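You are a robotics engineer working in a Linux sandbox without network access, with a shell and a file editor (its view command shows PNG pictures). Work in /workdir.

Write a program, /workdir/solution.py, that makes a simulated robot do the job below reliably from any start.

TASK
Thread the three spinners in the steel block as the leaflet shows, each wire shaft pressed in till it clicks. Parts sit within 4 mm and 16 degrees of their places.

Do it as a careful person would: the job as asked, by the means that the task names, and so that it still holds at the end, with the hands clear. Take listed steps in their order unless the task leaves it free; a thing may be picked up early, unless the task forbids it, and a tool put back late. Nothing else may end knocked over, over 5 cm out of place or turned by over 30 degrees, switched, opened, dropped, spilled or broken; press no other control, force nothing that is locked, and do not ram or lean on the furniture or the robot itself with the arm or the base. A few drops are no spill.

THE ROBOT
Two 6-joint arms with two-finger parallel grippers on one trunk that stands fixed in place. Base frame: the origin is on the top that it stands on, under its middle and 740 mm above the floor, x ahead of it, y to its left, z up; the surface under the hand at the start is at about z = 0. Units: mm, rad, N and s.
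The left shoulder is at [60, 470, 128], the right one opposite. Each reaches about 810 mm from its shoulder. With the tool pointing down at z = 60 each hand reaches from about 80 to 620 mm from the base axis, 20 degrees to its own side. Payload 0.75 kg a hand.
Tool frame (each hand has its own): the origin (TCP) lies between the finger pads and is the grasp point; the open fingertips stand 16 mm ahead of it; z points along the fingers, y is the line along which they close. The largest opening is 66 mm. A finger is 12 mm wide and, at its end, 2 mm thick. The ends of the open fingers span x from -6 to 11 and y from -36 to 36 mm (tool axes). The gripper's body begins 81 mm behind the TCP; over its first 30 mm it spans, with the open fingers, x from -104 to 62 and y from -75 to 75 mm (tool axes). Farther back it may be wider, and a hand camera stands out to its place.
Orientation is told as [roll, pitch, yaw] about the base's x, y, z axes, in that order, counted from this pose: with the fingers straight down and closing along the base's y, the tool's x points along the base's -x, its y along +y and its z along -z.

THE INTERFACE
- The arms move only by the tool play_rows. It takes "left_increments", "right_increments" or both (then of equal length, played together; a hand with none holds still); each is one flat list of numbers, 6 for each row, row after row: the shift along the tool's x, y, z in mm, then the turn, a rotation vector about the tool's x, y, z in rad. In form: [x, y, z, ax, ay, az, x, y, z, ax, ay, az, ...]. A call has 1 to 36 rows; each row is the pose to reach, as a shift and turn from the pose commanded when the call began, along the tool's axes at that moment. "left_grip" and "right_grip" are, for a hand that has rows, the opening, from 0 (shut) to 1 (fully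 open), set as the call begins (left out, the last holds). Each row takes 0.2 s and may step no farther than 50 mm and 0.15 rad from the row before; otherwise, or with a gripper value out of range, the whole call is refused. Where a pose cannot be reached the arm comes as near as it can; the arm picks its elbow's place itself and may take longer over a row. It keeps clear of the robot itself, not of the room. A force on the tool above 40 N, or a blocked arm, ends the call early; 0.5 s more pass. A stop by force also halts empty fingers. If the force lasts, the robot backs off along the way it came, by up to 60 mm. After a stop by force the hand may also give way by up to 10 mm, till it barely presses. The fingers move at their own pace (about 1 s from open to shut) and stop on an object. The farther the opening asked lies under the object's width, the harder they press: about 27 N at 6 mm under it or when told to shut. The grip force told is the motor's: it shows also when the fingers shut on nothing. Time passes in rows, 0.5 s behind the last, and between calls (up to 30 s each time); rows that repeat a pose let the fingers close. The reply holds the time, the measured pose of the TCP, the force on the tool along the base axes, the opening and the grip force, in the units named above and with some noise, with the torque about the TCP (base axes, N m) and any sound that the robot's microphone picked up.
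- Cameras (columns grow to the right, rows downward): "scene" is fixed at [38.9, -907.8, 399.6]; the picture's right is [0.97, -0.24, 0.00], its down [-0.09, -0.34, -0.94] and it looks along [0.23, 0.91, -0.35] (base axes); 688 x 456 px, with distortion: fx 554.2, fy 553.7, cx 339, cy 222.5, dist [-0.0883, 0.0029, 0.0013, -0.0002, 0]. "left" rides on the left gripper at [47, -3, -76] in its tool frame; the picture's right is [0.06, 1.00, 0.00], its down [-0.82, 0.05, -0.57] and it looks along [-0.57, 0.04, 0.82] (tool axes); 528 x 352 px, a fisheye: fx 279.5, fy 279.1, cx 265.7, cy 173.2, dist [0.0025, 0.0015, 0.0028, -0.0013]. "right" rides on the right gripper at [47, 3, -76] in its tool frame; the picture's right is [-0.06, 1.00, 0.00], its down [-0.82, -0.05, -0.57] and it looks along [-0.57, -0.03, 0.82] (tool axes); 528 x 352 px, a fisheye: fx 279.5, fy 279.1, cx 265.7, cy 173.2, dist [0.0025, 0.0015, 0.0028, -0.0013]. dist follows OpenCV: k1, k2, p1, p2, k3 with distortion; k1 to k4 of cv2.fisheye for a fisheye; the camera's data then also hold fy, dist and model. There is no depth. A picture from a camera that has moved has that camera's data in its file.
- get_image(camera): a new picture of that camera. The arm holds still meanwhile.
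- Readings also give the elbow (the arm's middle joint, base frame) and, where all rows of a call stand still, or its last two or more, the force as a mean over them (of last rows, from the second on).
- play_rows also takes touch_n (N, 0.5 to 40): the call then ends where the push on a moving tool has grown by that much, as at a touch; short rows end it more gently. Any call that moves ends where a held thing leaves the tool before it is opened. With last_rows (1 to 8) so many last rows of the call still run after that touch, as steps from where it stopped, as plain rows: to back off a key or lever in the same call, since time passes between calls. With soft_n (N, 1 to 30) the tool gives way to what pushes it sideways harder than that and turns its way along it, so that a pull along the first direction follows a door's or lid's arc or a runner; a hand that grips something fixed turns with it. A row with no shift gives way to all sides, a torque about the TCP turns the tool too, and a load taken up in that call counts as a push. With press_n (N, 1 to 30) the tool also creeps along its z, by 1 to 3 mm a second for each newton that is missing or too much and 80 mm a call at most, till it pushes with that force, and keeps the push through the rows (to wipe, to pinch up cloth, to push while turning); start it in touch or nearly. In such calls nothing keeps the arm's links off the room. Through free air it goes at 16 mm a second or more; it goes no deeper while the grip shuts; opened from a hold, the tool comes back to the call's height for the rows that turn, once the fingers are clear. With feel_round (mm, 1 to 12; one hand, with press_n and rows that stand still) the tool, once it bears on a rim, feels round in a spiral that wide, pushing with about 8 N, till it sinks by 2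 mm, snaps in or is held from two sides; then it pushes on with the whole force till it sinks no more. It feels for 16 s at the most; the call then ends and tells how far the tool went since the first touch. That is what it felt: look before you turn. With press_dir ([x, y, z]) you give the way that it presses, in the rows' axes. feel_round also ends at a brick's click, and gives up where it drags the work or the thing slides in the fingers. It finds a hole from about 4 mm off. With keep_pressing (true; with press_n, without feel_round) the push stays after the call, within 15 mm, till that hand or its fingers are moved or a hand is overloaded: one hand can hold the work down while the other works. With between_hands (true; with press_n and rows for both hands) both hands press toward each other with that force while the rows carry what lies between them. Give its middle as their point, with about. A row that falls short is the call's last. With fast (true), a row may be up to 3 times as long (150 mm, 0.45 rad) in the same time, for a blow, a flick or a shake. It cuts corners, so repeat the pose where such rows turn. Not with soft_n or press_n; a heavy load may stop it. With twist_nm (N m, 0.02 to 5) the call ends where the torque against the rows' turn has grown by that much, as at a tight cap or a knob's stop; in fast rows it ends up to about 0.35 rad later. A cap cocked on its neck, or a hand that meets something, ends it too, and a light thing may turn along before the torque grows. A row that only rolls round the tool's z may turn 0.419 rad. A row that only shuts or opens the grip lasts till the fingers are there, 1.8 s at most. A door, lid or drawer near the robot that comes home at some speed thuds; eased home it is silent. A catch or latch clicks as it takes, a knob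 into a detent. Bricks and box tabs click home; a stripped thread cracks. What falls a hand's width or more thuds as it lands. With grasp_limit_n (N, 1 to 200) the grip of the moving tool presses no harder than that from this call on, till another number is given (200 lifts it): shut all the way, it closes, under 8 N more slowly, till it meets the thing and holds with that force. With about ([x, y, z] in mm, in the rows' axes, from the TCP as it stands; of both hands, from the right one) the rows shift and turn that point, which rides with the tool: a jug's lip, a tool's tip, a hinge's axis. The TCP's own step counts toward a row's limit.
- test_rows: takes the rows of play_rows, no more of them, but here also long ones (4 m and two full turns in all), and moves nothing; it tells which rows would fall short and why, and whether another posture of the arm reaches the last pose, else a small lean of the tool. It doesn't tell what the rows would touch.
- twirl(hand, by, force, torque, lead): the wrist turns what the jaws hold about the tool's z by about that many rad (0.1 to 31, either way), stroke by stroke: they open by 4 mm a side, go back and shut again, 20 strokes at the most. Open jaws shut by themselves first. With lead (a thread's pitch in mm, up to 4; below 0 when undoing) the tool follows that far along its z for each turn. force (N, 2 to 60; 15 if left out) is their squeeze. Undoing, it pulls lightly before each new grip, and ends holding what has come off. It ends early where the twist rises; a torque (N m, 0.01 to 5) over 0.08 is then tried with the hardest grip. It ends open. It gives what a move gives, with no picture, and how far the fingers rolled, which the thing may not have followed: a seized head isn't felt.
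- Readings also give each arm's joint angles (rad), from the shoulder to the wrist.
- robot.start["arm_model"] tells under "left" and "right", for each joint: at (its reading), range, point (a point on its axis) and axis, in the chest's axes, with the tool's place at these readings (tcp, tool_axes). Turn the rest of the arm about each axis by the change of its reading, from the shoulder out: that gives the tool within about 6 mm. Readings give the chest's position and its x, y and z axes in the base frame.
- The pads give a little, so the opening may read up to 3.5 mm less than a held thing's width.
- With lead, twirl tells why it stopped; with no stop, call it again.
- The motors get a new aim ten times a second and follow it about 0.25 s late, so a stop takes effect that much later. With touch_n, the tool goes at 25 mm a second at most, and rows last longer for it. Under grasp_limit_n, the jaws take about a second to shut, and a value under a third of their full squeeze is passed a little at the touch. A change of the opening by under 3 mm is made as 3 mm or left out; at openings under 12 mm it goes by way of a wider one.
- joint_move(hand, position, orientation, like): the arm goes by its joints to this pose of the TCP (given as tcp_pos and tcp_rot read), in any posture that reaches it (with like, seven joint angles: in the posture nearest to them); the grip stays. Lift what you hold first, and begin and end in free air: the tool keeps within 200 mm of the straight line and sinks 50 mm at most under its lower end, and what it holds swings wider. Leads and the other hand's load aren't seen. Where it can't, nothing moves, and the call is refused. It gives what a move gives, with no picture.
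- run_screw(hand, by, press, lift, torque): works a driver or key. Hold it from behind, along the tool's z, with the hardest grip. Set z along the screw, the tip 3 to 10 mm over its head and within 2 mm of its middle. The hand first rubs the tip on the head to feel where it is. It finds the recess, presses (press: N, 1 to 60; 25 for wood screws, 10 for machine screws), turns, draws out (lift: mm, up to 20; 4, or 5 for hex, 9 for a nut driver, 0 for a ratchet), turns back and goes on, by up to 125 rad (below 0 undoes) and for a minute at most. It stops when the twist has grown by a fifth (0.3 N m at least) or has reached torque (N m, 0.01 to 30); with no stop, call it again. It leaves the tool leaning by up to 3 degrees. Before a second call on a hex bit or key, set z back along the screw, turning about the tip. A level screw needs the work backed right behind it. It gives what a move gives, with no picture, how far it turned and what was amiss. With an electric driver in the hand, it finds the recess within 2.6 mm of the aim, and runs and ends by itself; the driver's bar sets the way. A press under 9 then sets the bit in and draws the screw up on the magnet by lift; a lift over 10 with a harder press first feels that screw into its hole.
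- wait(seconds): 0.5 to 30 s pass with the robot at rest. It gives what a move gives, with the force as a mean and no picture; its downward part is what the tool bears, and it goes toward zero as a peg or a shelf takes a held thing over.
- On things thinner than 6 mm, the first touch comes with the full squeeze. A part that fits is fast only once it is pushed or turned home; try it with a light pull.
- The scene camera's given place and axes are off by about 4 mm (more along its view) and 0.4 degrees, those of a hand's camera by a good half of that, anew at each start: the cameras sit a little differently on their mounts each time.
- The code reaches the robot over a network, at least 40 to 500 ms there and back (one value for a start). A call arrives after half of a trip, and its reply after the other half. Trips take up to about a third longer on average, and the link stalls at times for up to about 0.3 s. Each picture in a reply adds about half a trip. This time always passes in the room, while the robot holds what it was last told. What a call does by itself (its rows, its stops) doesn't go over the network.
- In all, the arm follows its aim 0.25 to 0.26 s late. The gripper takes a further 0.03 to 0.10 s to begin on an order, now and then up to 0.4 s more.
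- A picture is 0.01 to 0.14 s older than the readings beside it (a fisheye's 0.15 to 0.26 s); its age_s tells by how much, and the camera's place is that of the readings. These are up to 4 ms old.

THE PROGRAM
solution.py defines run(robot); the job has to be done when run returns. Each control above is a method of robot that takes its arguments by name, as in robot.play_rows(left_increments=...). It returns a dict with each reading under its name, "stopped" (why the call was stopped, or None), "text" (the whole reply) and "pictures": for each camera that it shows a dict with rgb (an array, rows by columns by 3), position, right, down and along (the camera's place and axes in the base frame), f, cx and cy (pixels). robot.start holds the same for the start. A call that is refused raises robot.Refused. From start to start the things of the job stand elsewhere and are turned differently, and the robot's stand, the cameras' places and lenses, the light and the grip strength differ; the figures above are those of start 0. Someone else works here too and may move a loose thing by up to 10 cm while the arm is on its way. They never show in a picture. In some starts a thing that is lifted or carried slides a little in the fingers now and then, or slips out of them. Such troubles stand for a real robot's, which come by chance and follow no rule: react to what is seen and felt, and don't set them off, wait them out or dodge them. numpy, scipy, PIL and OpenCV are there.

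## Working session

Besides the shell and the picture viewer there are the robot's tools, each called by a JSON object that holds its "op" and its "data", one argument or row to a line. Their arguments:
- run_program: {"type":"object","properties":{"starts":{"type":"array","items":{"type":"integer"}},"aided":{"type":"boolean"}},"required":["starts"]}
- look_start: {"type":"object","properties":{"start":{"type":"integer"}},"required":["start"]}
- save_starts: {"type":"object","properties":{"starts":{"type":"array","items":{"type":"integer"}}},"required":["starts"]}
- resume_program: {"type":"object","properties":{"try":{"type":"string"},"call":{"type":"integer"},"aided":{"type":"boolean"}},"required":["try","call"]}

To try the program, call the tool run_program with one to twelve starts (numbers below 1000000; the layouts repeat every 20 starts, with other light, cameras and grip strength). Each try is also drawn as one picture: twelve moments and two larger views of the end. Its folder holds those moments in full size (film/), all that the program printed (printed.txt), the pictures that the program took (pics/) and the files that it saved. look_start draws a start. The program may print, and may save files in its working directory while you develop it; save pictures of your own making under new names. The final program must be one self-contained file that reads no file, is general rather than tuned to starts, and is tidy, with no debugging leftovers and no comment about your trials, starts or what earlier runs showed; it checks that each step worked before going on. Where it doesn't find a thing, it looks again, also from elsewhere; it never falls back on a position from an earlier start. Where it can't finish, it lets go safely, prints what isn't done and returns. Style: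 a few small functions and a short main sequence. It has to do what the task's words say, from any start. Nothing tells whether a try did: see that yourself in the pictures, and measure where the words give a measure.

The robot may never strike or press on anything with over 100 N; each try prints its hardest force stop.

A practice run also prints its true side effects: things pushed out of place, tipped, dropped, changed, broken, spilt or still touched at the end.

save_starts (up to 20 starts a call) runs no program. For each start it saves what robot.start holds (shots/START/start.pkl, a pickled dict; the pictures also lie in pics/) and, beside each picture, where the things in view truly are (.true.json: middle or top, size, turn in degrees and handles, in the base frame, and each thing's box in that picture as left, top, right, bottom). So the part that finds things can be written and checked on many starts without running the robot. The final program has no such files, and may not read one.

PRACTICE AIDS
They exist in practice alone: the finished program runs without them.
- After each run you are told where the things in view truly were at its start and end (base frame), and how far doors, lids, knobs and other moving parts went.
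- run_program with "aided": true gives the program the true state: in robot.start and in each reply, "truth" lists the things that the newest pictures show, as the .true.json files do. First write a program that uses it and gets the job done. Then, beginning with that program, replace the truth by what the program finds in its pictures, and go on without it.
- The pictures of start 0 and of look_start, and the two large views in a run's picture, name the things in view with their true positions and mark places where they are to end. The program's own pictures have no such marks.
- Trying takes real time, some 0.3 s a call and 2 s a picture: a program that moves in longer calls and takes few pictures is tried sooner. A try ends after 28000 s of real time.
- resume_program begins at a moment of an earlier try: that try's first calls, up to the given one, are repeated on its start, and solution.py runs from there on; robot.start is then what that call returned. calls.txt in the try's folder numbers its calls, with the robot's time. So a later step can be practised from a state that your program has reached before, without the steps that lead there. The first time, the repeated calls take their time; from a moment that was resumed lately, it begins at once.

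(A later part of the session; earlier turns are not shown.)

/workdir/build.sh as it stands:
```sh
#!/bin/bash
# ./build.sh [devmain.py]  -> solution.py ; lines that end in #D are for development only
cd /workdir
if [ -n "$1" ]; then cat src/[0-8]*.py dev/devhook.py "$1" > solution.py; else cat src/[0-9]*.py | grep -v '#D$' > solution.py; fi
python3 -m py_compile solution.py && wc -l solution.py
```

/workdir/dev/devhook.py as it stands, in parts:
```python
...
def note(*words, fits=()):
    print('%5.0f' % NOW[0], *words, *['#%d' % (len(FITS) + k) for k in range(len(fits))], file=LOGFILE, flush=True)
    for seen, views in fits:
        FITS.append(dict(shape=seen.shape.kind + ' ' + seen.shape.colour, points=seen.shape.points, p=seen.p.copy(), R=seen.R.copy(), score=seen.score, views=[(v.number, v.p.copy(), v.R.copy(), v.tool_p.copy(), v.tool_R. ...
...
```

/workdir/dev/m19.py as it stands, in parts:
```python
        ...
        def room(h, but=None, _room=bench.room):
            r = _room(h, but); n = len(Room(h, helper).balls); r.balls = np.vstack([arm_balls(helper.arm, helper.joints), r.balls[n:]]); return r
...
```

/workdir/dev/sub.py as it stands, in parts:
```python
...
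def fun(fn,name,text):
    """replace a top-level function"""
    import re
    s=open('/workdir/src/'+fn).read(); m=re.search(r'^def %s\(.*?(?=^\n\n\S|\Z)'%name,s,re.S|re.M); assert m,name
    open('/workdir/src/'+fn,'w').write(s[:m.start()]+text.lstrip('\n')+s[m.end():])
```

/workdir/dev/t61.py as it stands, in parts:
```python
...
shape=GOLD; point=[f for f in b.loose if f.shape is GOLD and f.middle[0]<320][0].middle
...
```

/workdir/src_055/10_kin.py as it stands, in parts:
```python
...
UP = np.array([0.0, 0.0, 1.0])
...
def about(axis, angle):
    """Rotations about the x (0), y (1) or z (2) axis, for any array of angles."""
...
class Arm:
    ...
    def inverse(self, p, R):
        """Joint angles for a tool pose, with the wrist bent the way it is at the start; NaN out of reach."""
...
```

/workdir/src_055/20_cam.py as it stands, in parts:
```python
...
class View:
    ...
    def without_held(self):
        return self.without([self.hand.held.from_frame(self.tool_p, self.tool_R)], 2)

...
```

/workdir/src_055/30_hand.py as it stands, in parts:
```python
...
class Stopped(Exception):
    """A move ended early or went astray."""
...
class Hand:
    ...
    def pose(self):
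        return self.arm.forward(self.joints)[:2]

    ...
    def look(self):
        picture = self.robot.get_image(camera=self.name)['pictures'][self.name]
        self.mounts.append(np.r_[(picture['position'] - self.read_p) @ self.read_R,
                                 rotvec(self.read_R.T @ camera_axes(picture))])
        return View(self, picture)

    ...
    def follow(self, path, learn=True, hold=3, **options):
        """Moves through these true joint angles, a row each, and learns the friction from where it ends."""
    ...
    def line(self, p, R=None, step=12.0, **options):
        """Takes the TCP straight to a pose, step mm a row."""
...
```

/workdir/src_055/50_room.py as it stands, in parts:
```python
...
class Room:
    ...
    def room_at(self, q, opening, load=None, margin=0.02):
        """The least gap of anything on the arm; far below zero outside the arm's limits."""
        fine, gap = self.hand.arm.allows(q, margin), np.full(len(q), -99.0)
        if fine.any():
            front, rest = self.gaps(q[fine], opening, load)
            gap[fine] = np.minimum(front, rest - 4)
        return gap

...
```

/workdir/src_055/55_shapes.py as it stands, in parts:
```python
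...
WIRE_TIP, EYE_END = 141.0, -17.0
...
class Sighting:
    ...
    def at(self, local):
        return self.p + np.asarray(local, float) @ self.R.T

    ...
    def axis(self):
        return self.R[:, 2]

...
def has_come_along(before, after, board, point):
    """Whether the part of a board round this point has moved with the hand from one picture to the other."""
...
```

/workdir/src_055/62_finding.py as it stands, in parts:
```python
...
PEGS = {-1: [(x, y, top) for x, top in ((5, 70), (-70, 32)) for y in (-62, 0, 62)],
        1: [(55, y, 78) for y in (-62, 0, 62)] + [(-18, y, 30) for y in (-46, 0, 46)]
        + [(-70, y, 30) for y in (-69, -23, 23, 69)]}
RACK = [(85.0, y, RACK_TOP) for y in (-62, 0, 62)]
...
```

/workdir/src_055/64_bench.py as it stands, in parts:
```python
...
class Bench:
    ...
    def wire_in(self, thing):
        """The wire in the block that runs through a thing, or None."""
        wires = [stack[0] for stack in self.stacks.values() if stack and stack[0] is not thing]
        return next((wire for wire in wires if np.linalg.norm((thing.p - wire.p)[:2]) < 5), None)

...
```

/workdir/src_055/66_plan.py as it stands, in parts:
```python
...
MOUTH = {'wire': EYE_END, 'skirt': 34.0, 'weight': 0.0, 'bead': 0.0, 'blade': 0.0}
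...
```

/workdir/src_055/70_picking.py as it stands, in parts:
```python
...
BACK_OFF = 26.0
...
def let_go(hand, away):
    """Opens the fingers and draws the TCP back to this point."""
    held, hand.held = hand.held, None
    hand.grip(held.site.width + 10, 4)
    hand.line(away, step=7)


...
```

```bash
cd /workdir; grep -n "peg_in" src/*.py dev/*.py | head -20; sed -n '/^def peg_in/,/^def sight_hole/p' src/70_picking.py; cat dev/sub.py
```

```text
src/70_picking.py:98:def peg_in(bench, thing):
src/70_picking.py:109:    (p, R), (top, board) = hand.pose, peg_in(bench, thing)
src/70_picking.py:149:    if thing.shape.kind == 'bead' and not peg_in(bench, thing)[1] and not bench.wire_in(thing):
def peg_in(bench, thing):
    """If a thing sits on a peg or in the rack: how far above its foot that ends, and the board. Else 0 and None."""
    for side, board in bench.boards.items():
        for x, y, top in PEGS[side] + RACK * (side < 0):
            if thing.axis[2] > 0.95 and np.linalg.norm((board.at((x, y, 0)) - thing.p)[:2]) < 6.5:
                return top - thing.p[2], board
    return 0.0, None


def lift_clear(bench, hand, thing):
    """Lifts the held thing, in short steps while a peg runs through it, and sees that the board stays behind."""
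    (p, R), (top, board) = hand.pose, peg_in(bench, thing)
    tight = max(top - MOUTH[thing.shape.kind], 0)
    if board:
        for rise in np.linspace(0, tight + 2, int(tight / 5) + 2)[1:]:
            hand.line(p + rise * UP, R, step=2, learn=False)
            note('   lift', rise.round(), hand.pose[0] - p - rise * UP)  #D
        before = hand.look().without_held()
        hand.line(p + (tight + 18) * UP, R, step=7)
        if has_come_along(before, hand.look().without_held(), board, thing.p):
            hand.line(p, R, step=3, learn=False)
            let_go(hand, p - BACK_OFF * R[:, 2])
            raise Stopped(f'the {thing.shape} sticks on its peg')
    if bench.wire_in(thing):
        top = bench.wire_in(thing).p[2] + WIRE_TIP - thing.p[2]
    hand.line(p + max(top + 14, tight + 18, 32) * UP, R, step=7)


def sight_hole(bench, hand, bead):
def sub(fn,a,b,n=1):
    s=open('/workdir/src/'+fn).read(); assert s.count(a)==n,(fn,a,s.count(a)); open('/workdir/src/'+fn,'w').write(s.replace(a,b))
def fun(fn,name,text):
    """replace a top-level function"""
    import re
    s=open('/workdir/src/'+fn).read(); m=re.search(r'^def %s\(.*?(?=^\n\n\S|\Z)'%name,s,re.S|re.M); assert m,name
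    open('/workdir/src/'+fn,'w').write(s[:m.start()]+text.lstrip('\n')+s[m.end():])
```

```bash
cd /workdir && python3 - <<'E'
import sys; sys.path.insert(0,'dev')
from sub import *
fun('70_picking.py','peg_in','''
def peg_in(bench, thing):
    """If a thing sits on a peg or in the rack: where that ends, and the board. Else the thing's own foot and None."""
    for side, board in bench.boards.items():
        for x, y, top in PEGS[side] + RACK * (side < 0):
            peg = np.r_[board.at((x, y, 0))[:2], top]
            if thing.axis[2] > 0.95 and np.linalg.norm((peg - thing.p)[:2]) < 6.5:
                return peg, board
    return thing.p, None


def wring(room, peg, p, R, height):
    """Works a thing that is gripped in this pose up its peg: turns it to and fro under a light pull."""
    def postures(angles, rise):
        return hand.arm.inverse(peg + rise * UP + about(2, angles) @ (p - peg), about(2, angles) @ R)

    def free_turn(turns):
        low, high = postures(turns, 6), postures(turns, height)
        gaps = np.minimum(*(room.room_at(q, hand.opening, margin=0.08) for q in (low, high)))
        free = (gaps > np.clip(gaps[0] - 1, -3, 3)) & (abs(np.diff(low, axis=0, prepend=low[:1])).max(1) < 0.5)
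        return turns[max(free.cumprod().sum() - 2, 0)]

    hand = room.hand
    ends = [free_turn(np.linspace(0, end, 11)) for end in (-1.5, 0, 1.5)]
    note('   wring', np.degrees(ends), height)  #D
    for rise in np.linspace(8, max(height, 8), 28):
        hand.follow(postures(np.interp(np.sin(np.arange(1, 25) * np.pi / 12), (-1, 0, 1), ends), rise), learn=False)
        note('   wrung %.1f' % rise, hand.pose[0] - p, hand.opening)  #D


def comes_off(hand, board, peg, p, R):
    """Lifts the held thing on to this pose; tells whether the board stays behind."""
    before = hand.look().without_held()
    hand.line(p, R, step=7)
    return not has_come_along(before, hand.look().without_held(), board, peg)
''')
fun('70_picking.py','lift_clear','''
def lift_clear(bench, hand, thing):
    """Lifts the held thing, in short steps while a peg runs through it, and works it off that peg if it sticks."""
    (p, R), (peg, board), wire = hand.pose, peg_in(bench, thing), bench.wire_in(thing)
    tight = max(peg[2] - thing.p[2] - MOUTH[thing.shape.kind], 0)
    if board:
        for rise in np.linspace(0, tight + 2, int(tight / 5) + 2)[1:]:
            hand.line(p + rise * UP, R, step=2, learn=False)
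            note('   lift', rise.round(), hand.pose[0] - p - rise * UP)  #D
        if not comes_off(hand, board, peg, p + (tight + 18) * UP, R):
            hand.line(p, R, step=3, learn=False)
            wring(bench.room(hand), peg, p, R, tight + 2)
            if not comes_off(hand, board, peg, p + (tight + 18) * UP, R):
                hand.line(p, R, step=3, learn=False)
                let_go(hand, p - BACK_OFF * R[:, 2])
                raise Stopped(f'the {thing.shape} sticks on its peg')
    top = wire.p[2] + WIRE_TIP if wire else peg[2]
    hand.line(p + max(top - thing.p[2] + 14, tight + 18, 32) * UP, R, step=7)
''')
E
diff src_055/70_picking.py src/70_picking.py; awk 'length>120 && !/#D$/' src/*.py; ./build.sh dev/m9.py; grep -n "=====" runs/055_start216/log.txt | head -12; grep -n -i "stick\|along" runs/055_start216/log.txt | head -30
```

```text
99c99
<     """If a thing sits on a peg or in the rack: how far above its foot that ends, and the board. Else 0 and None."""
---
>     """If a thing sits on a peg or in the rack: where that ends, and the board. Else the thing's own foot and None."""
102,104c102,131
<             if thing.axis[2] > 0.95 and np.linalg.norm((board.at((x, y, 0)) - thing.p)[:2]) < 6.5:
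<                 return top - thing.p[2], board
<     return 0.0, None
---
>             peg = np.r_[board.at((x, y, 0))[:2], top]
>             if thing.axis[2] > 0.95 and np.linalg.norm((peg - thing.p)[:2]) < 6.5:
>                 return peg, board
>     return thing.p, None
> 
> 
> def wring(room, peg, p, R, height):
>     """Works a thing that is gripped in this pose up its peg: turns it to and fro under a light pull."""
>     def postures(angles, rise):
>         return hand.arm.inverse(peg + rise * UP + about(2, angles) @ (p - peg), about(2, angles) @ R)
> 
>     def free_turn(turns):
>         low, high = postures(turns, 6), postures(turns, height)
>         gaps = np.minimum(*(room.room_at(q, hand.opening, margin=0.08) for q in (low, high)))
>         free = (gaps > np.clip(gaps[0] - 1, -3, 3)) & (abs(np.diff(low, axis=0, prepend=low[:1])).max(1) < 0.5)
>         return turns[max(free.cumprod().sum() - 2, 0)]
> 
>     hand = room.hand
>     ends = [free_turn(np.linspace(0, end, 11)) for end in (-1.5, 0, 1.5)]
>     note('   wring', np.degrees(ends), height)  #D
>     for rise in np.linspace(8, max(height, 8), 28):
>         hand.follow(postures(np.interp(np.sin(np.arange(1, 25) * np.pi / 12), (-1, 0, 1), ends), rise), learn=False)
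>         note('   wrung %.1f' % rise, hand.pose[0] - p, hand.opening)  #D
> 
> 
> def comes_off(hand, board, peg, p, R):
>     """Lifts the held thing on to this pose; tells whether the board stays behind."""
>     before = hand.look().without_held()
>     hand.line(p, R, step=7)
>     return not has_come_along(before, hand.look().without_held(), board, peg)
108,110c135,137
<     """Lifts the held thing, in short steps while a peg runs through it, and sees that the board stays behind."""
<     (p, R), (top, board) = hand.pose, peg_in(bench, thing)
<     tight = max(top - MOUTH[thing.shape.kind], 0)
---
>     """Lifts the held thing, in short steps while a peg runs through it, and works it off that peg if it sticks."""
>     (p, R), (peg, board), wire = hand.pose, peg_in(bench, thing), bench.wire_in(thing)
>     tight = max(peg[2] - thing.p[2] - MOUTH[thing.shape.kind], 0)
115,117c142
<         before = hand.look().without_held()
<         hand.line(p + (tight + 18) * UP, R, step=7)
<         if has_come_along(before, hand.look().without_held(), board, thing.p):
---
>         if not comes_off(hand, board, peg, p + (tight + 18) * UP, R):
119,123c144,150
<             let_go(hand, p - BACK_OFF * R[:, 2])
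<             raise Stopped(f'the {thing.shape} sticks on its peg')
<     if bench.wire_in(thing):
<         top = bench.wire_in(thing).p[2] + WIRE_TIP - thing.p[2]
<     hand.line(p + max(top + 14, tight + 18, 32) * UP, R, step=7)
---
>             wring(bench.room(hand), peg, p, R, tight + 2)
>             if not comes_off(hand, board, peg, p + (tight + 18) * UP, R):
>                 hand.line(p, R, step=3, learn=False)
>                 let_go(hand, p - BACK_OFF * R[:, 2])
>                 raise Stopped(f'the {thing.shape} sticks on its peg')
>     top = wire.p[2] + WIRE_TIP if wire else peg[2]
>     hand.line(p + max(top - thing.p[2] + 14, tight + 18, 32) * UP, R, step=7)
2390 solution.py
2:  147 ===== purple steel wire cpu 28 calls 62
31:  278 ===== green steel wire cpu 31 calls 109
70:  428 ===== orange steel wire cpu 35 calls 176
97:  529 ===== purple purple skirt cpu 37 calls 219
117:  629 ===== green green skirt cpu 41 calls 259
142:  748 ===== orange orange skirt cpu 45 calls 308
162:  860 ===== purple brass weight cpu 49 calls 352
192: 1183 ===== green brass weight cpu 69 calls 479
217: 1302 ===== orange brass weight cpu 74 calls 528
11:  215   along [53.3 26.7 32.8 24.1]
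40:  324   along [47.0 18.2 28.0 20.6]
79:  464   along [66.1 22.4 21.0 14.0]
127:  673   along [90.3 21.7 11.4  7.4]
171:  898   along [-2.9 -5.5 36.6 41.5]
172:  906 !!!!! the brass weight sticks on its peg ['attempt', 'fetch', 'pick_up', 'lift_clear']
226: 1348   along [ 4.8 53.8 71.7 81.1]
227: 1357 !!!!! the brass weight sticks on its peg ['attempt', 'fetch', 'pick_up', 'lift_clear']
236: 1571   along [-5.0 15.2 28.7 68.3]
237: 1580 !!!!! the brass weight sticks on its peg ['attempt', 'fetch', 'pick_up', 'lift_clear']
248: 1810   along [14.9 57.4 71.9 84.4]
249: 1818 !!!!! the brass weight sticks on its peg ['attempt', 'fetch', 'pick_up', 'lift_clear']
258: 2032   along [-6.3 31.2 66.7 90.6]
259: 2041 !!!!! the brass weight sticks on its peg ['attempt', 'fetch', 'pick_up', 'lift_clear']
268: 2256   along [31.0 55.1 73.4 88.5]
269: 2264 !!!!! the brass weight sticks on its peg ['attempt', 'fetch', 'pick_up', 'lift_clear']
278: 2474   along [ 2.9 17.1 44.4 59.4]
279: 2483 !!!!! the brass weight sticks on its peg ['attempt', 'fetch', 'pick_up', 'lift_clear']
288: 2702   along [16.8 28.0 49.3 72.2]
289: 2711 !!!!! the brass weight sticks on its peg ['attempt', 'fetch', 'pick_up', 'lift_clear']
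```

```bash
cd /workdir && cp -r src src_061
```

```text
(no output)
```

{"op": "run_program", "data": {
  "starts": [236,256,276,296,316,232,233,234,235,237,238,239],
  "aided": false
}}

```text
start 236: the program ran to its end; ended at 2833 s after 1327 calls; force stops 0; side effects: none; picture: runs/061_start236/film.png
truly, at the start (base frame, mm): steel threading block middle [289.0, -59.0, 11.0], turned 178.0 degrees; spinner skirt middle [346.0, 231.0, 36.0], turned 0.0 degrees; brass bullet weight middle [295.0, 173.0, 30.0], turned -172.0 degrees; spinner bead middle [261.0, -343.0, 26.0], turned -83.0 degrees; spinner bead middle [249.0, -252.0, 26.0], turned -83.0 degrees; spinner blade middle [431.0, -269.0, 11.0], turned -93.0 degrees; spinner bead middle [304.0, -268.0, 26.0], turned -83.0 degrees; spinner skirt middle [372.0, 172.0, 41.0], turned -89.0 degrees; brass bullet weight middle [295.0, 280.0, 25.0], turned 19.0 degrees; spinner bead middle [310.0, -314.0, 26.0], turned -83.0 degrees; spinner blade middle [273.0, -393.0, 9.0], turned 2.0 degrees; spinner bead middle [243.0, -207.0, 26.0], turned -83.0 degrees; spinner skirt middle [318.0, 400.0, 12.0], turned -35.0 degrees; brass bullet weight middle [384.0, 353.0, 7.0], turned -178.0 degrees; spinner bead middle [298.0, -223.0, 26.0], turned -83.0 degrees; spinner blade middle [337.0, -358.0, 11.0], turned -172.0 degrees
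truly, at the end (base frame, mm): steel threading block middle [289.0, -59.0, 11.0], turned 178.0 degrees; spinner skirt middle [384.0, -61.0, 53.0], turned -89.0 degrees; brass bullet weight middle [195.0, -56.0, 90.0], turned -140.0 degrees; spinner bead middle [194.0, -56.0, 133.0], turned 77.0 degrees; spinner bead middle [385.0, -61.0, 121.0], turned -75.0 degrees; spinner blade middle [374.0, -58.0, 116.0], turned 71.0 degrees; spinner bead middle [289.0, -59.0, 133.0], turned 177.0 degrees; spinner skirt middle [289.0, -59.0, 53.0], turned 95.0 degrees; brass bullet weight middle [289.0, -58.0, 90.0], turned 59.0 degrees; spinner bead middle [290.0, -59.0, 109.0], turned 84.0 degrees; spinner blade middle [279.0, -55.0, 104.0], turned 69.0 degrees; spinner bead middle [384.0, -61.0, 145.0], turned 135.0 degrees; spinner skirt middle [194.0, -56.0, 53.0], turned -101.0 degrees; brass bullet weight middle [384.0, -61.0, 90.0], turned 43.0 degrees; spinner bead middle [195.0, -56.0, 109.0], turned 118.0 degrees; spinner blade middle [184.0, -51.0, 104.0], turned 66.0 degrees
Trouble: the orange skirt is not where it was
Trouble: the brass weight has not come to its seat
The three spinners are threaded.

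start 256: the program ran to its end; ended at 2781 s after 1214 calls; force stops 0; side effects: none; picture: runs/061_start256/film.png
truly, at the start (base frame, mm): steel threading block middle [289.0, -59.0, 11.0], turned 178.0 degrees; spinner skirt middle [346.0, 231.0, 36.0], turned 0.0 degrees; brass bullet weight middle [295.0, 173.0, 30.0], turned -172.0 degrees; spinner bead middle [261.0, -343.0, 26.0], turned -83.0 degrees; spinner bead middle [249.0, -252.0, 26.0], turned -83.0 degrees; spinner blade middle [431.0, -269.0, 11.0], turned -93.0 degrees; spinner bead middle [304.0, -268.0, 26.0], turned -83.0 degrees; spinner skirt middle [372.0, 172.0, 41.0], turned -89.0 degrees; brass bullet weight middle [295.0, 280.0, 25.0], turned 19.0 degrees; spinner bead middle [310.0, -314.0, 26.0], turned -83.0 degrees; spinner blade middle [273.0, -393.0, 9.0], turned 2.0 degrees; spinner bead middle [243.0, -207.0, 26.0], turned -83.0 degrees; spinner skirt middle [318.0, 400.0, 12.0], turned -35.0 degrees; brass bullet weight middle [384.0, 353.0, 7.0], turned -178.0 degrees; spinner bead middle [298.0, -223.0, 26.0], turned -83.0 degrees; spinner blade middle [337.0, -358.0, 11.0], turned -172.0 degrees
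truly, at the end (base frame, mm): steel threading block middle [289.0, -59.0, 11.0], turned 178.0 degrees; spinner skirt middle [384.0, -62.0, 53.0], turned -153.0 degrees; brass bullet weight middle [384.0, -61.0, 90.0], turned 133.0 degrees; spinner bead middle [194.0, -56.0, 133.0], turned 104.0 degrees; spinner bead middle [384.0, -61.0, 121.0], turned -128.0 degrees; spinner blade middle [374.0, -58.0, 116.0], turned 71.0 degrees; spinner bead middle [384.0, -62.0, 145.0], turned -68.0 degrees; spinner skirt middle [289.0, -59.0, 53.0], turned 86.0 degrees; brass bullet weight middle [194.0, -56.0, 90.0], turned -25.0 degrees; spinner bead middle [289.0, -59.0, 109.0], turned 72.0 degrees; spinner blade middle [279.0, -55.0, 104.0], turned 72.0 degrees; spinner bead middle [289.0, -59.0, 133.0], turned 100.0 degrees; spinner skirt middle [194.0, -56.0, 53.0], turned -130.0 degrees; brass bullet weight middle [289.0, -59.0, 90.0], turned 12.0 degrees; spinner bead middle [194.0, -56.0, 109.0], turned 139.0 degrees; spinner blade middle [184.0, -52.0, 104.0], turned 67.0 degrees
The three spinners are threaded.

start 276: the program ran to its end; ended at 2961 s after 1205 calls; force stops 0; side effects: none; picture: runs/061_start276/film.png
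truly, at the start (base frame, mm): steel threading block middle [289.0, -59.0, 11.0], turned 178.0 degrees; spinner skirt middle [346.0, 231.0, 36.0], turned 0.0 degrees; brass bullet weight middle [295.0, 173.0, 30.0], turned -172.0 degrees; spinner bead middle [261.0, -343.0, 26.0], turned -83.0 degrees; spinner bead middle [249.0, -252.0, 26.0], turned -83.0 degrees; spinner blade middle [431.0, -269.0, 11.0], turned -93.0 degrees; spinner bead middle [304.0, -268.0, 26.0], turned -83.0 degrees; spinner skirt middle [372.0, 172.0, 41.0], turned -89.0 degrees; brass bullet weight middle [295.0, 280.0, 25.0], turned 19.0 degrees; spinner bead middle [310.0, -314.0, 26.0], turned -83.0 degrees; spinner blade middle [273.0, -393.0, 9.0], turned 2.0 degrees; spinner bead middle [243.0, -207.0, 26.0], turned -83.0 degrees; spinner skirt middle [318.0, 400.0, 12.0], turned -35.0 degrees; brass bullet weight middle [384.0, 353.0, 7.0], turned -178.0 degrees; spinner bead middle [298.0, -223.0, 26.0], turned -83.0 degrees; spinner blade middle [337.0, -358.0, 11.0], turned -172.0 degrees
truly, at the end (base frame, mm): steel threading block middle [289.0, -59.0, 11.0], turned 178.0 degrees; spinner skirt middle [384.0, -61.0, 53.0], turned -92.0 degrees; brass bullet weight middle [194.0, -56.0, 90.0], turned -137.0 degrees; spinner bead middle [194.0, -56.0, 133.0], turned 71.0 degrees; spinner bead middle [385.0, -61.0, 121.0], turned -173.0 degrees; spinner blade middle [374.0, -57.0, 116.0], turned 64.0 degrees; spinner bead middle [384.0, -61.0, 145.0], turned -41.0 degrees; spinner skirt middle [289.0, -59.0, 53.0], turned -116.0 degrees; brass bullet weight middle [289.0, -58.0, 90.0], turned 0.0 degrees; spinner bead middle [289.0, -59.0, 109.0], turned 71.0 degrees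; spinner blade middle [279.0, -55.0, 104.0], turned 71.0 degrees; spinner bead middle [289.0, -58.0, 133.0], turned 72.0 degrees; spinner skirt middle [194.0, -56.0, 53.0], turned -99.0 degrees; brass bullet weight middle [384.0, -61.0, 90.0], turned 28.0 degrees; spinner bead middle [194.0, -56.0, 109.0], turned 40.0 degrees; spinner blade middle [184.0, -52.0, 104.0], turned 69.0 degrees
Trouble: the brass weight has not come to its seat
The three spinners are threaded.

start 296: the program ran to its end; ended at 2659 s after 1186 calls; force stops 0; side effects: none; picture: runs/061_start296/film.png
truly, at the start (base frame, mm): steel threading block middle [289.0, -59.0, 11.0], turned 178.0 degrees; spinner skirt middle [346.0, 231.0, 36.0], turned 0.0 degrees; brass bullet weight middle [295.0, 173.0, 30.0], turned -172.0 degrees; spinner bead middle [261.0, -343.0, 26.0], turned -83.0 degrees; spinner bead middle [249.0, -252.0, 26.0], turned -83.0 degrees; spinner blade middle [431.0, -269.0, 11.0], turned -93.0 degrees; spinner bead middle [304.0, -268.0, 26.0], turned -83.0 degrees; spinner skirt middle [372.0, 172.0, 41.0], turned -89.0 degrees; brass bullet weight middle [295.0, 280.0, 25.0], turned 19.0 degrees; spinner bead middle [310.0, -314.0, 26.0], turned -83.0 degrees; spinner blade middle [273.0, -393.0, 9.0], turned 2.0 degrees; spinner bead middle [243.0, -207.0, 26.0], turned -83.0 degrees; spinner skirt middle [318.0, 400.0, 12.0], turned -35.0 degrees; brass bullet weight middle [384.0, 353.0, 7.0], turned -178.0 degrees; spinner bead middle [298.0, -223.0, 26.0], turned -83.0 degrees; spinner blade middle [337.0, -358.0, 11.0], turned -172.0 degrees
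truly, at the end (base frame, mm): steel threading block middle [289.0, -59.0, 11.0], turned 178.0 degrees; spinner skirt middle [384.0, -61.0, 53.0], turned -152.0 degrees; brass bullet weight middle [384.0, -61.0, 90.0], turned 134.0 degrees; spinner bead middle [194.0, -56.0, 133.0], turned 179.0 degrees; spinner bead middle [384.0, -61.0, 121.0], turned 58.0 degrees; spinner blade middle [374.0, -57.0, 116.0], turned 67.0 degrees; spinner bead middle [384.0, -62.0, 145.0], turned 5.0 degrees; spinner skirt middle [289.0, -59.0, 53.0], turned -28.0 degrees; brass bullet weight middle [193.0, -56.0, 90.0], turned 15.0 degrees; spinner bead middle [289.0, -58.0, 109.0], turned 105.0 degrees; spinner blade middle [279.0, -54.0, 104.0], turned 67.0 degrees; spinner bead middle [289.0, -59.0, 133.0], turned 74.0 degrees; spinner skirt middle [194.0, -56.0, 53.0], turned -102.0 degrees; brass bullet weight middle [289.0, -59.0, 90.0], turned 39.0 degrees; spinner bead middle [194.0, -57.0, 109.0], turned 124.0 degrees; spinner blade middle [184.0, -52.0, 104.0], turned 66.0 degrees
Trouble: the purple skirt is not where it was
The three spinners are threaded.

start 316: the program ran to its end; ended at 2585 s after 1109 calls; force stops 0; side effects: none; picture: runs/061_start316/film.png
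truly, at the start (base frame, mm): steel threading block middle [289.0, -59.0, 11.0], turned 178.0 degrees; spinner skirt middle [346.0, 231.0, 36.0], turned 0.0 degrees; brass bullet weight middle [295.0, 173.0, 30.0], turned -172.0 degrees; spinner bead middle [261.0, -343.0, 26.0], turned -83.0 degrees; spinner bead middle [249.0, -252.0, 26.0], turned -83.0 degrees; spinner blade middle [431.0, -269.0, 11.0], turned -93.0 degrees; spinner bead middle [304.0, -268.0, 26.0], turned -83.0 degrees; spinner skirt middle [372.0, 172.0, 41.0], turned -89.0 degrees; brass bullet weight middle [295.0, 280.0, 25.0], turned 19.0 degrees; spinner bead middle [310.0, -314.0, 26.0], turned -83.0 degrees; spinner blade middle [273.0, -393.0, 9.0], turned 2.0 degrees; spinner bead middle [243.0, -207.0, 26.0], turned -83.0 degrees; spinner skirt middle [318.0, 400.0, 12.0], turned -35.0 degrees; brass bullet weight middle [384.0, 353.0, 7.0], turned -178.0 degrees; spinner bead middle [298.0, -223.0, 26.0], turned -83.0 degrees; spinner blade middle [337.0, -358.0, 11.0], turned -172.0 degrees
truly, at the end (base frame, mm): steel threading block middle [289.0, -59.0, 11.0], turned 178.0 degrees; spinner skirt middle [384.0, -62.0, 53.0], turned -84.0 degrees; brass bullet weight middle [384.0, -62.0, 90.0], turned 134.0 degrees; spinner bead middle [384.0, -61.0, 109.0], turned -58.0 degrees; spinner bead middle [384.0, -62.0, 121.0], turned -128.0 degrees; spinner blade middle [374.0, -57.0, 116.0], turned 68.0 degrees; spinner bead middle [289.0, -59.0, 133.0], turned 105.0 degrees; spinner skirt middle [289.0, -59.0, 53.0], turned 151.0 degrees; brass bullet weight middle [290.0, -59.0, 90.0], turned 6.0 degrees; spinner bead middle [289.0, -59.0, 109.0], turned -149.0 degrees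; spinner blade middle [279.0, -55.0, 104.0], turned 66.0 degrees; spinner bead middle [384.0, -61.0, 145.0], turned -81.0 degrees; spinner skirt middle [194.0, -56.0, 53.0], turned -131.0 degrees; brass bullet weight middle [194.0, -56.0, 90.0], turned 9.0 degrees; spinner bead middle [195.0, -56.0, 109.0], turned 75.0 degrees; spinner blade middle [184.0, -51.0, 104.0], turned 64.0 degrees
The three spinners are threaded.

start 232: the program ran to its end; ended at 2819 s after 1230 calls; force stops 0; side effects: none; picture: runs/061_start232/film.png
truly, at the start (base frame, mm): steel threading block middle [281.0, 22.0, 11.0], turned 123.0 degrees; spinner skirt middle [222.0, 285.0, 36.0], turned -79.0 degrees; brass bullet weight middle [178.0, 394.0, 25.0], turned 123.0 degrees; spinner bead middle [220.0, -295.0, 26.0], turned -91.0 degrees; spinner bead middle [221.0, -203.0, 26.0], turned -91.0 degrees; spinner blade middle [410.0, -198.0, 6.0], turned -171.0 degrees; spinner bead middle [273.0, -227.0, 26.0], turned -91.0 degrees; spinner skirt middle [282.0, 263.0, 36.0], turned 156.0 degrees; brass bullet weight middle [334.0, 205.0, 25.0], turned 151.0 degrees; spinner bead middle [272.0, -273.0, 26.0], turned -91.0 degrees; spinner blade middle [339.0, -369.0, 5.0], turned 4.0 degrees; spinner bead middle [222.0, -157.0, 26.0], turned -91.0 degrees; spinner skirt middle [225.0, 375.0, 36.0], turned -24.0 degrees; brass bullet weight middle [386.0, 356.0, 7.0], turned -91.0 degrees; spinner bead middle [274.0, -181.0, 26.0], turned -91.0 degrees; spinner blade middle [261.0, -329.0, 9.0], turned -55.0 degrees
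truly, at the end (base frame, mm): steel threading block middle [281.0, 22.0, 11.0], turned 123.0 degrees; spinner skirt middle [332.0, -58.0, 53.0], turned 170.0 degrees; brass bullet weight middle [230.0, 102.0, 90.0], turned -140.0 degrees; spinner bead middle [230.0, 103.0, 133.0], turned 56.0 degrees; spinner bead middle [332.0, -58.0, 121.0], turned -153.0 degrees; spinner blade middle [330.0, -47.0, 116.0], turned 10.0 degrees; spinner bead middle [332.0, -57.0, 145.0], turned -71.0 degrees; spinner skirt middle [281.0, 22.0, 53.0], turned 101.0 degrees; brass bullet weight middle [281.0, 22.0, 90.0], turned -167.0 degrees; spinner bead middle [281.0, 22.0, 109.0], turned -143.0 degrees; spinner blade middle [279.0, 33.0, 104.0], turned 12.0 degrees; spinner bead middle [281.0, 22.0, 133.0], turned 131.0 degrees; spinner skirt middle [230.0, 102.0, 53.0], turned 89.0 degrees; brass bullet weight middle [332.0, -58.0, 90.0], turned -166.0 degrees; spinner bead middle [230.0, 102.0, 109.0], turned -60.0 degrees; spinner blade middle [228.0, 113.0, 104.0], turned 11.0 degrees
Trouble: the silver blade has not come to its seat
The three spinners are threaded.

start 233: the program ran to its end; ended at 2234 s after 1095 calls; force stops 0; side effects: none; picture: runs/061_start233/film.png
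truly, at the start (base frame, mm): steel threading block middle [340.0, 44.0, 11.0], turned -23.0 degrees; spinner skirt middle [358.0, 306.0, 41.0], turned -81.0 degrees; brass bullet weight middle [268.0, 319.0, 25.0], turned 30.0 degrees; spinner bead middle [219.0, -272.0, 26.0], turned -78.0 degrees; spinner bead middle [199.0, -182.0, 26.0], turned -78.0 degrees; spinner blade middle [299.0, -235.0, 17.0], turned -134.0 degrees; spinner bead middle [255.0, -193.0, 26.0], turned -78.0 degrees; spinner skirt middle [385.0, 98.0, 12.0], turned 56.0 degrees; brass bullet weight middle [311.0, 271.0, 25.0], turned -5.0 degrees; spinner bead middle [264.0, -238.0, 26.0], turned -78.0 degrees; spinner blade middle [419.0, -164.0, 5.0], turned 109.0 degrees; spinner bead middle [189.0, -137.0, 26.0], turned -78.0 degrees; spinner skirt middle [322.0, 398.0, 36.0], turned -79.0 degrees; brass bullet weight middle [393.0, 349.0, 25.0], turned 165.0 degrees; spinner bead middle [245.0, -148.0, 26.0], turned -78.0 degrees; spinner blade middle [307.0, -82.0, 15.0], turned -48.0 degrees
truly, at the end (base frame, mm): steel threading block middle [340.0, 44.0, 11.0], turned -23.0 degrees; spinner skirt middle [253.0, 81.0, 53.0], turned -138.0 degrees; brass bullet weight middle [428.0, 7.0, 90.0], turned 16.0 degrees; spinner bead middle [428.0, 7.0, 133.0], turned -125.0 degrees; spinner bead middle [253.0, 81.0, 121.0], turned 154.0 degrees; spinner blade middle [260.0, 73.0, 116.0], turned -133.0 degrees; spinner bead middle [340.0, 44.0, 133.0], turned -40.0 degrees; spinner skirt middle [340.0, 44.0, 53.0], turned 94.0 degrees; brass bullet weight middle [253.0, 80.0, 90.0], turned -18.0 degrees; spinner bead middle [340.0, 45.0, 109.0], turned 23.0 degrees; spinner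 blade middle [436.0, 0.0, 104.0], turned -132.0 degrees; spinner bead middle [253.0, 81.0, 145.0], turned 0.0 degrees; spinner skirt middle [428.0, 7.0, 53.0], turned 147.0 degrees; brass bullet weight middle [340.0, 45.0, 90.0], turned -135.0 degrees; spinner bead middle [428.0, 8.0, 109.0], turned -110.0 degrees; spinner blade middle [348.0, 36.0, 104.0], turned -135.0 degrees
The three spinners are threaded.

start 234: the program ran to its end; ended at 2804 s after 1326 calls; force stops 0; side effects: none; picture: runs/061_start234/film.png
truly, at the start (base frame, mm): steel threading block middle [304.0, -25.0, 11.0], turned 165.0 degrees; spinner skirt middle [418.0, 287.0, 36.0], turned 25.0 degrees; brass bullet weight middle [331.0, 377.0, 7.0], turned 18.0 degrees; spinner bead middle [202.0, -287.0, 26.0], turned -116.0 degrees; spinner bead middle [243.0, -204.0, 26.0], turned -116.0 degrees; spinner blade middle [466.0, -210.0, 5.0], turned 116.0 degrees; spinner bead middle [280.0, -248.0, 26.0], turned -116.0 degrees; spinner skirt middle [322.0, 240.0, 36.0], turned 104.0 degrees; brass bullet weight middle [334.0, 162.0, 25.0], turned 63.0 degrees; spinner bead middle [259.0, -289.0, 26.0], turned -116.0 degrees; spinner blade middle [358.0, -329.0, 17.0], turned -174.0 degrees; spinner bead middle [264.0, -163.0, 26.0], turned -116.0 degrees; spinner skirt middle [421.0, 418.0, 12.0], turned -40.0 degrees; brass bullet weight middle [436.0, 186.0, 25.0], turned -107.0 degrees; spinner bead middle [300.0, -207.0, 26.0], turned -116.0 degrees; spinner blade middle [358.0, -171.0, 9.0], turned 108.0 degrees
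truly, at the end (base frame, mm): steel threading block middle [304.0, -24.0, 11.0], turned 164.0 degrees; spinner skirt middle [396.0, -50.0, 53.0], turned 11.0 degrees; brass bullet weight middle [213.0, 1.0, 90.0], turned 179.0 degrees; spinner bead middle [212.0, 2.0, 133.0], turned 53.0 degrees; spinner bead middle [396.0, -49.0, 121.0], turned -22.0 degrees; spinner blade middle [387.0, -43.0, 116.0], turned 53.0 degrees; spinner bead middle [395.0, -50.0, 145.0], turned 30.0 degrees; spinner skirt middle [304.0, -24.0, 53.0], turned -55.0 degrees; brass bullet weight middle [395.0, -49.0, 90.0], turned -63.0 degrees; spinner bead middle [304.0, -24.0, 109.0], turned -158.0 degrees; spinner blade middle [204.0, 9.0, 104.0], turned 50.0 degrees; spinner bead middle [304.0, -24.0, 133.0], turned -169.0 degrees; spinner skirt middle [213.0, 2.0, 53.0], turned -50.0 degrees; brass bullet weight middle [304.0, -24.0, 90.0], turned -154.0 degrees; spinner bead middle [212.0, 2.0, 109.0], turned 127.0 degrees; spinner blade middle [296.0, -17.0, 104.0], turned 51.0 degrees
Trouble: the purple skirt is not where it was
The three spinners are threaded.

start 235: the program ran to its end; ended at 2304 s after 1065 calls; force stops 0; side effects: none; picture: runs/061_start235/film.png
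truly, at the start (base frame, mm): steel threading block middle [346.0, 19.0, 11.0], turned 146.0 degrees; spinner skirt middle [358.0, 257.0, 41.0], turned -88.0 degrees; brass bullet weight middle [333.0, 312.0, 25.0], turned 48.0 degrees; spinner bead middle [252.0, -357.0, 26.0], turned -91.0 degrees; spinner bead middle [253.0, -265.0, 26.0], turned -91.0 degrees; spinner blade middle [450.0, -173.0, 5.0], turned 65.0 degrees; spinner bead middle [305.0, -289.0, 26.0], turned -91.0 degrees; spinner skirt middle [381.0, 203.0, 36.0], turned -59.0 degrees; brass bullet weight middle [351.0, 149.0, 13.0], turned 148.0 degrees; spinner bead middle [304.0, -335.0, 26.0], turned -91.0 degrees; spinner blade middle [415.0, -227.0, 17.0], turned 154.0 degrees; spinner bead middle [254.0, -219.0, 26.0], turned -91.0 degrees; spinner skirt middle [304.0, 186.0, 38.0], turned -38.0 degrees; brass bullet weight middle [429.0, 354.0, 25.0], turned 166.0 degrees; spinner bead middle [306.0, -243.0, 26.0], turned -91.0 degrees; spinner blade middle [235.0, -166.0, 9.0], turned 170.0 degrees
truly, at the end (base frame, mm): steel threading block middle [346.0, 19.0, 11.0], turned 146.0 degrees; spinner skirt middle [425.0, -33.0, 53.0], turned -28.0 degrees; brass bullet weight middle [426.0, -33.0, 90.0], turned -25.0 degrees; spinner bead middle [267.0, 73.0, 133.0], turned 171.0 degrees; spinner bead middle [426.0, -34.0, 121.0], turned 133.0 degrees; spinner blade middle [419.0, -24.0, 116.0], turned 35.0 degrees; spinner bead middle [346.0, 20.0, 133.0], turned -39.0 degrees; spinner skirt middle [346.0, 20.0, 53.0], turned 4.0 degrees; brass bullet weight middle [268.0, 72.0, 90.0], turned -114.0 degrees; spinner bead middle [347.0, 19.0, 109.0], turned -49.0 degrees; spinner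 blade middle [340.0, 28.0, 104.0], turned 37.0 degrees; spinner bead middle [425.0, -33.0, 145.0], turned 134.0 degrees; spinner skirt middle [267.0, 72.0, 53.0], turned -159.0 degrees; brass bullet weight middle [346.0, 19.0, 90.0], turned 8.0 degrees; spinner bead middle [268.0, 72.0, 109.0], turned 28.0 degrees; spinner blade middle [261.0, 81.0, 104.0], turned 33.0 degrees
The three spinners are threaded.

start 237: the program ran to its end; ended at 2142 s after 1095 calls; force stops 0; side effects: none; picture: runs/061_start237/film.png
truly, at the start (base frame, mm): steel threading block middle [344.0, -17.0, 11.0], turned 14.0 degrees; spinner skirt middle [265.0, 412.0, 12.0], turned 12.0 degrees; brass bullet weight middle [264.0, 209.0, 25.0], turned -110.0 degrees; spinner bead middle [222.0, -325.0, 26.0], turned -85.0 degrees; spinner bead middle [213.0, -233.0, 26.0], turned -85.0 degrees; spinner blade middle [139.0, -165.0, 5.0], turned -33.0 degrees; spinner bead middle [267.0, -251.0, 26.0], turned -85.0 degrees; spinner skirt middle [354.0, 225.0, 36.0], turned -149.0 degrees; brass bullet weight middle [268.0, 146.0, 25.0], turned 27.0 degrees; spinner bead middle [271.0, -297.0, 26.0], turned -85.0 degrees; spinner blade middle [444.0, -301.0, 8.0], turned -42.0 degrees; spinner bead middle [209.0, -188.0, 26.0], turned -85.0 degrees; spinner skirt middle [352.0, 311.0, 36.0], turned -105.0 degrees; brass bullet weight middle [280.0, 292.0, 25.0], turned 127.0 degrees; spinner bead middle [263.0, -206.0, 26.0], turned -85.0 degrees; spinner blade middle [302.0, -167.0, 17.0], turned -43.0 degrees
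truly, at the end (base frame, mm): steel threading block middle [344.0, -17.0, 11.0], turned 14.0 degrees; spinner skirt middle [252.0, -40.0, 53.0], turned 171.0 degrees; brass bullet weight middle [436.0, 7.0, 90.0], turned 143.0 degrees; spinner bead middle [436.0, 6.0, 133.0], turned 63.0 degrees; spinner bead middle [251.0, -41.0, 121.0], turned -95.0 degrees; spinner blade middle [263.0, -41.0, 116.0], turned -95.0 degrees; spinner bead middle [252.0, -40.0, 145.0], turned -92.0 degrees; spinner skirt middle [344.0, -17.0, 53.0], turned -97.0 degrees; brass bullet weight middle [344.0, -17.0, 90.0], turned -59.0 degrees; spinner bead middle [343.0, -17.0, 109.0], turned -52.0 degrees; spinner blade middle [355.0, -19.0, 104.0], turned -99.0 degrees; spinner bead middle [344.0, -17.0, 133.0], turned -31.0 degrees; spinner skirt middle [436.0, 6.0, 53.0], turned -51.0 degrees; brass bullet weight middle [251.0, -40.0, 90.0], turned 58.0 degrees; spinner bead middle [436.0, 7.0, 109.0], turned 8.0 degrees; spinner blade middle [447.0, 5.0, 104.0], turned -96.0 degrees
Trouble: the brass weight is not where it was
The three spinners are threaded.

start 238: the program ran to its end; ended at 2211 s after 1010 calls; force stops 0; side effects: none; picture: runs/061_start238/film.png
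truly, at the start (base frame, mm): steel threading block middle [365.0, -14.0, 11.0], turned -115.0 degrees; spinner skirt middle [332.0, 307.0, 36.0], turned -66.0 degrees; brass bullet weight middle [219.0, 193.0, 25.0], turned -171.0 degrees; spinner bead middle [256.0, -342.0, 26.0], turned -96.0 degrees; spinner bead middle [266.0, -250.0, 26.0], turned -96.0 degrees; spinner blade middle [460.0, -438.0, 8.0], turned 120.0 degrees; spinner bead middle [315.0, -279.0, 26.0], turned -96.0 degrees; spinner skirt middle [248.0, 281.0, 36.0], turned -14.0 degrees; brass bullet weight middle [256.0, 165.0, 7.0], turned -11.0 degrees; spinner bead middle [311.0, -324.0, 26.0], turned -96.0 degrees; spinner blade middle [327.0, -375.0, 12.0], turned -166.0 degrees; spinner bead middle [271.0, -204.0, 26.0], turned -96.0 degrees; spinner skirt middle [341.0, 165.0, 36.0], turned -26.0 degrees; brass bullet weight middle [391.0, 157.0, 25.0], turned -158.0 degrees; spinner bead middle [320.0, -233.0, 26.0], turned -96.0 degrees; spinner blade middle [345.0, -184.0, 12.0], turned 24.0 degrees
truly, at the end (base frame, mm): steel threading block middle [365.0, -14.0, 11.0], turned -115.0 degrees; spinner skirt middle [405.0, 72.0, 53.0], turned -78.0 degrees; brass bullet weight middle [324.0, -100.0, 90.0], turned 134.0 degrees; spinner bead middle [325.0, -100.0, 133.0], turned 128.0 degrees; spinner bead middle [406.0, 72.0, 121.0], turned -7.0 degrees; spinner blade middle [397.0, 65.0, 116.0], turned 130.0 degrees; spinner bead middle [365.0, -14.0, 133.0], turned -87.0 degrees; spinner skirt middle [365.0, -14.0, 53.0], turned 93.0 degrees; brass bullet weight middle [406.0, 72.0, 90.0], turned 150.0 degrees; spinner bead middle [365.0, -14.0, 109.0], turned -37.0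 degrees; spinner blade middle [317.0, -108.0, 104.0], turned 138.0 degrees; spinner bead middle [405.0, 72.0, 145.0], turned -71.0 degrees; spinner skirt middle [325.0, -100.0, 53.0], turned 38.0 degrees; brass bullet weight middle [365.0, -14.0, 90.0], turned -97.0 degrees; spinner blade middle [357.0, -22.0, 104.0], turned 133.0 degrees; spinner bead middle [405.0, 72.0, 109.0], turned -113.0 degrees
The three spinners are threaded.

start 239: the program ran to its end; ended at 1935 s after 918 calls; force stops 0; side effects: none; picture: runs/061_start239/film.png
truly, at the start (base frame, mm): steel threading block middle [258.0, 12.0, 11.0], turned -43.0 degrees; spinner skirt middle [287.0, 217.0, 36.0], turned -13.0 degrees; brass bullet weight middle [305.0, 356.0, 13.0], turned 137.0 degrees; spinner bead middle [216.0, -338.0, 26.0], turned -91.0 degrees; spinner bead middle [218.0, -246.0, 26.0], turned -91.0 degrees; spinner blade middle [300.0, -345.0, 17.0], turned -47.0 degrees; spinner bead middle [269.0, -270.0, 26.0], turned -91.0 degrees; spinner skirt middle [252.0, 331.0, 36.0], turned 167.0 degrees; brass bullet weight middle [229.0, 285.0, 25.0], turned -153.0 degrees; spinner bead middle [269.0, -316.0, 26.0], turned -91.0 degrees; spinner blade middle [234.0, -406.0, 5.0], turned -18.0 degrees; spinner bead middle [219.0, -200.0, 26.0], turned -91.0 degrees; spinner skirt middle [352.0, 302.0, 36.0], turned -14.0 degrees; brass bullet weight middle [306.0, 268.0, 25.0], turned 99.0 degrees; spinner bead middle [270.0, -224.0, 26.0], turned -91.0 degrees; spinner blade middle [338.0, -151.0, 9.0], turned 179.0 degrees
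truly, at the end (base frame, mm): steel threading block middle [258.0, 12.0, 11.0], turned -43.0 degrees; spinner skirt middle [188.0, 76.0, 53.0], turned -24.0 degrees; brass bullet weight middle [188.0, 76.0, 90.0], turned 78.0 degrees; spinner bead middle [189.0, 76.0, 109.0], turned -158.0 degrees; spinner bead middle [188.0, 76.0, 121.0], turned -53.0 degrees; spinner blade middle [193.0, 66.0, 116.0], turned -153.0 degrees; spinner bead middle [258.0, 11.0, 133.0], turned 7.0 degrees; spinner skirt middle [258.0, 12.0, 53.0], turned 156.0 degrees; brass bullet weight middle [328.0, -53.0, 90.0], turned 73.0 degrees; spinner bead middle [258.0, 12.0, 109.0], turned 172.0 degrees; spinner blade middle [333.0, -62.0, 104.0], turned -154.0 degrees; spinner bead middle [188.0, 76.0, 145.0], turned 76.0 degrees; spinner skirt middle [328.0, -53.0, 53.0], turned -42.0 degrees; brass bullet weight middle [258.0, 12.0, 90.0], turned 50.0 degrees; spinner bead middle [328.0, -53.0, 109.0], turned -51.0 degrees; spinner blade middle [262.0, 2.0, 104.0], turned -156.0 degrees
The three spinners are threaded.
```

```bash
cd /workdir; diff -r src src_061 && echo "src = src_061"; for s in 236 256 276 296 316 232 233 234 235 237 238 239; do echo "== $s snaps $(grep -c -i 'heard.*snap' runs/061_start$s/log.txt) thuds $(grep -c -i 'heard.*thud' runs/061_start$s/log.txt) wrings $(grep -c 'wring' runs/061_start$s/log.txt) leant $(grep -c 'leant' runs/061_start$s/log.txt)"; grep -E '!!!!!|wring|thud' runs/061_start$s/log.txt | cut -c1-200; done
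```

```text
src = src_061
== 236 snaps 3 thuds 0 wrings 1 leant 0
  646 !!!!! the orange skirt is not where it was ['attempt', 'fetch', 'pick_up', 'look_and_plan']
  940    wring [ 0.0  0.0 77.3] 16.41688830337427
 1330 !!!!! the brass weight has not come to its seat ['attempt']
== 256 snaps 3 thuds 0 wrings 1 leant 0
  868    wring [ 0.0  0.0 77.3] 16.60981476468301
== 276 snaps 3 thuds 0 wrings 1 leant 0
  815    wring [ 0.0  0.0 77.3] 17.33273814058781
 1209 !!!!! the brass weight has not come to its seat ['attempt']
== 296 snaps 3 thuds 0 wrings 1 leant 0
  445 !!!!! the purple skirt is not where it was ['attempt', 'fetch', 'pick_up', 'look_and_plan']
  935    wring [ 0.0  0.0 77.3] 17.189314857732427
== 316 snaps 3 thuds 0 wrings 1 leant 0
  792    wring [ 0.0  0.0 77.3] 16.382186636593577
== 232 snaps 3 thuds 0 wrings 0 leant 0
 2136 !!!!! the silver blade has not come to its seat ['attempt']
== 233 snaps 3 thuds 0 wrings 0 leant 0
== 234 snaps 3 thuds 0 wrings 0 leant 0
  435 !!!!! the purple skirt is not where it was ['attempt', 'fetch', 'pick_up', 'look_and_plan']
== 235 snaps 3 thuds 0 wrings 0 leant 0
== 237 snaps 3 thuds 0 wrings 0 leant 0
  847 !!!!! the brass weight is not where it was ['attempt', 'fetch', 'pick_up', 'look_and_plan']
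== 238 snaps 3 thuds 0 wrings 0 leant 0
== 239 snaps 3 thuds 0 wrings 0 leant 0
```

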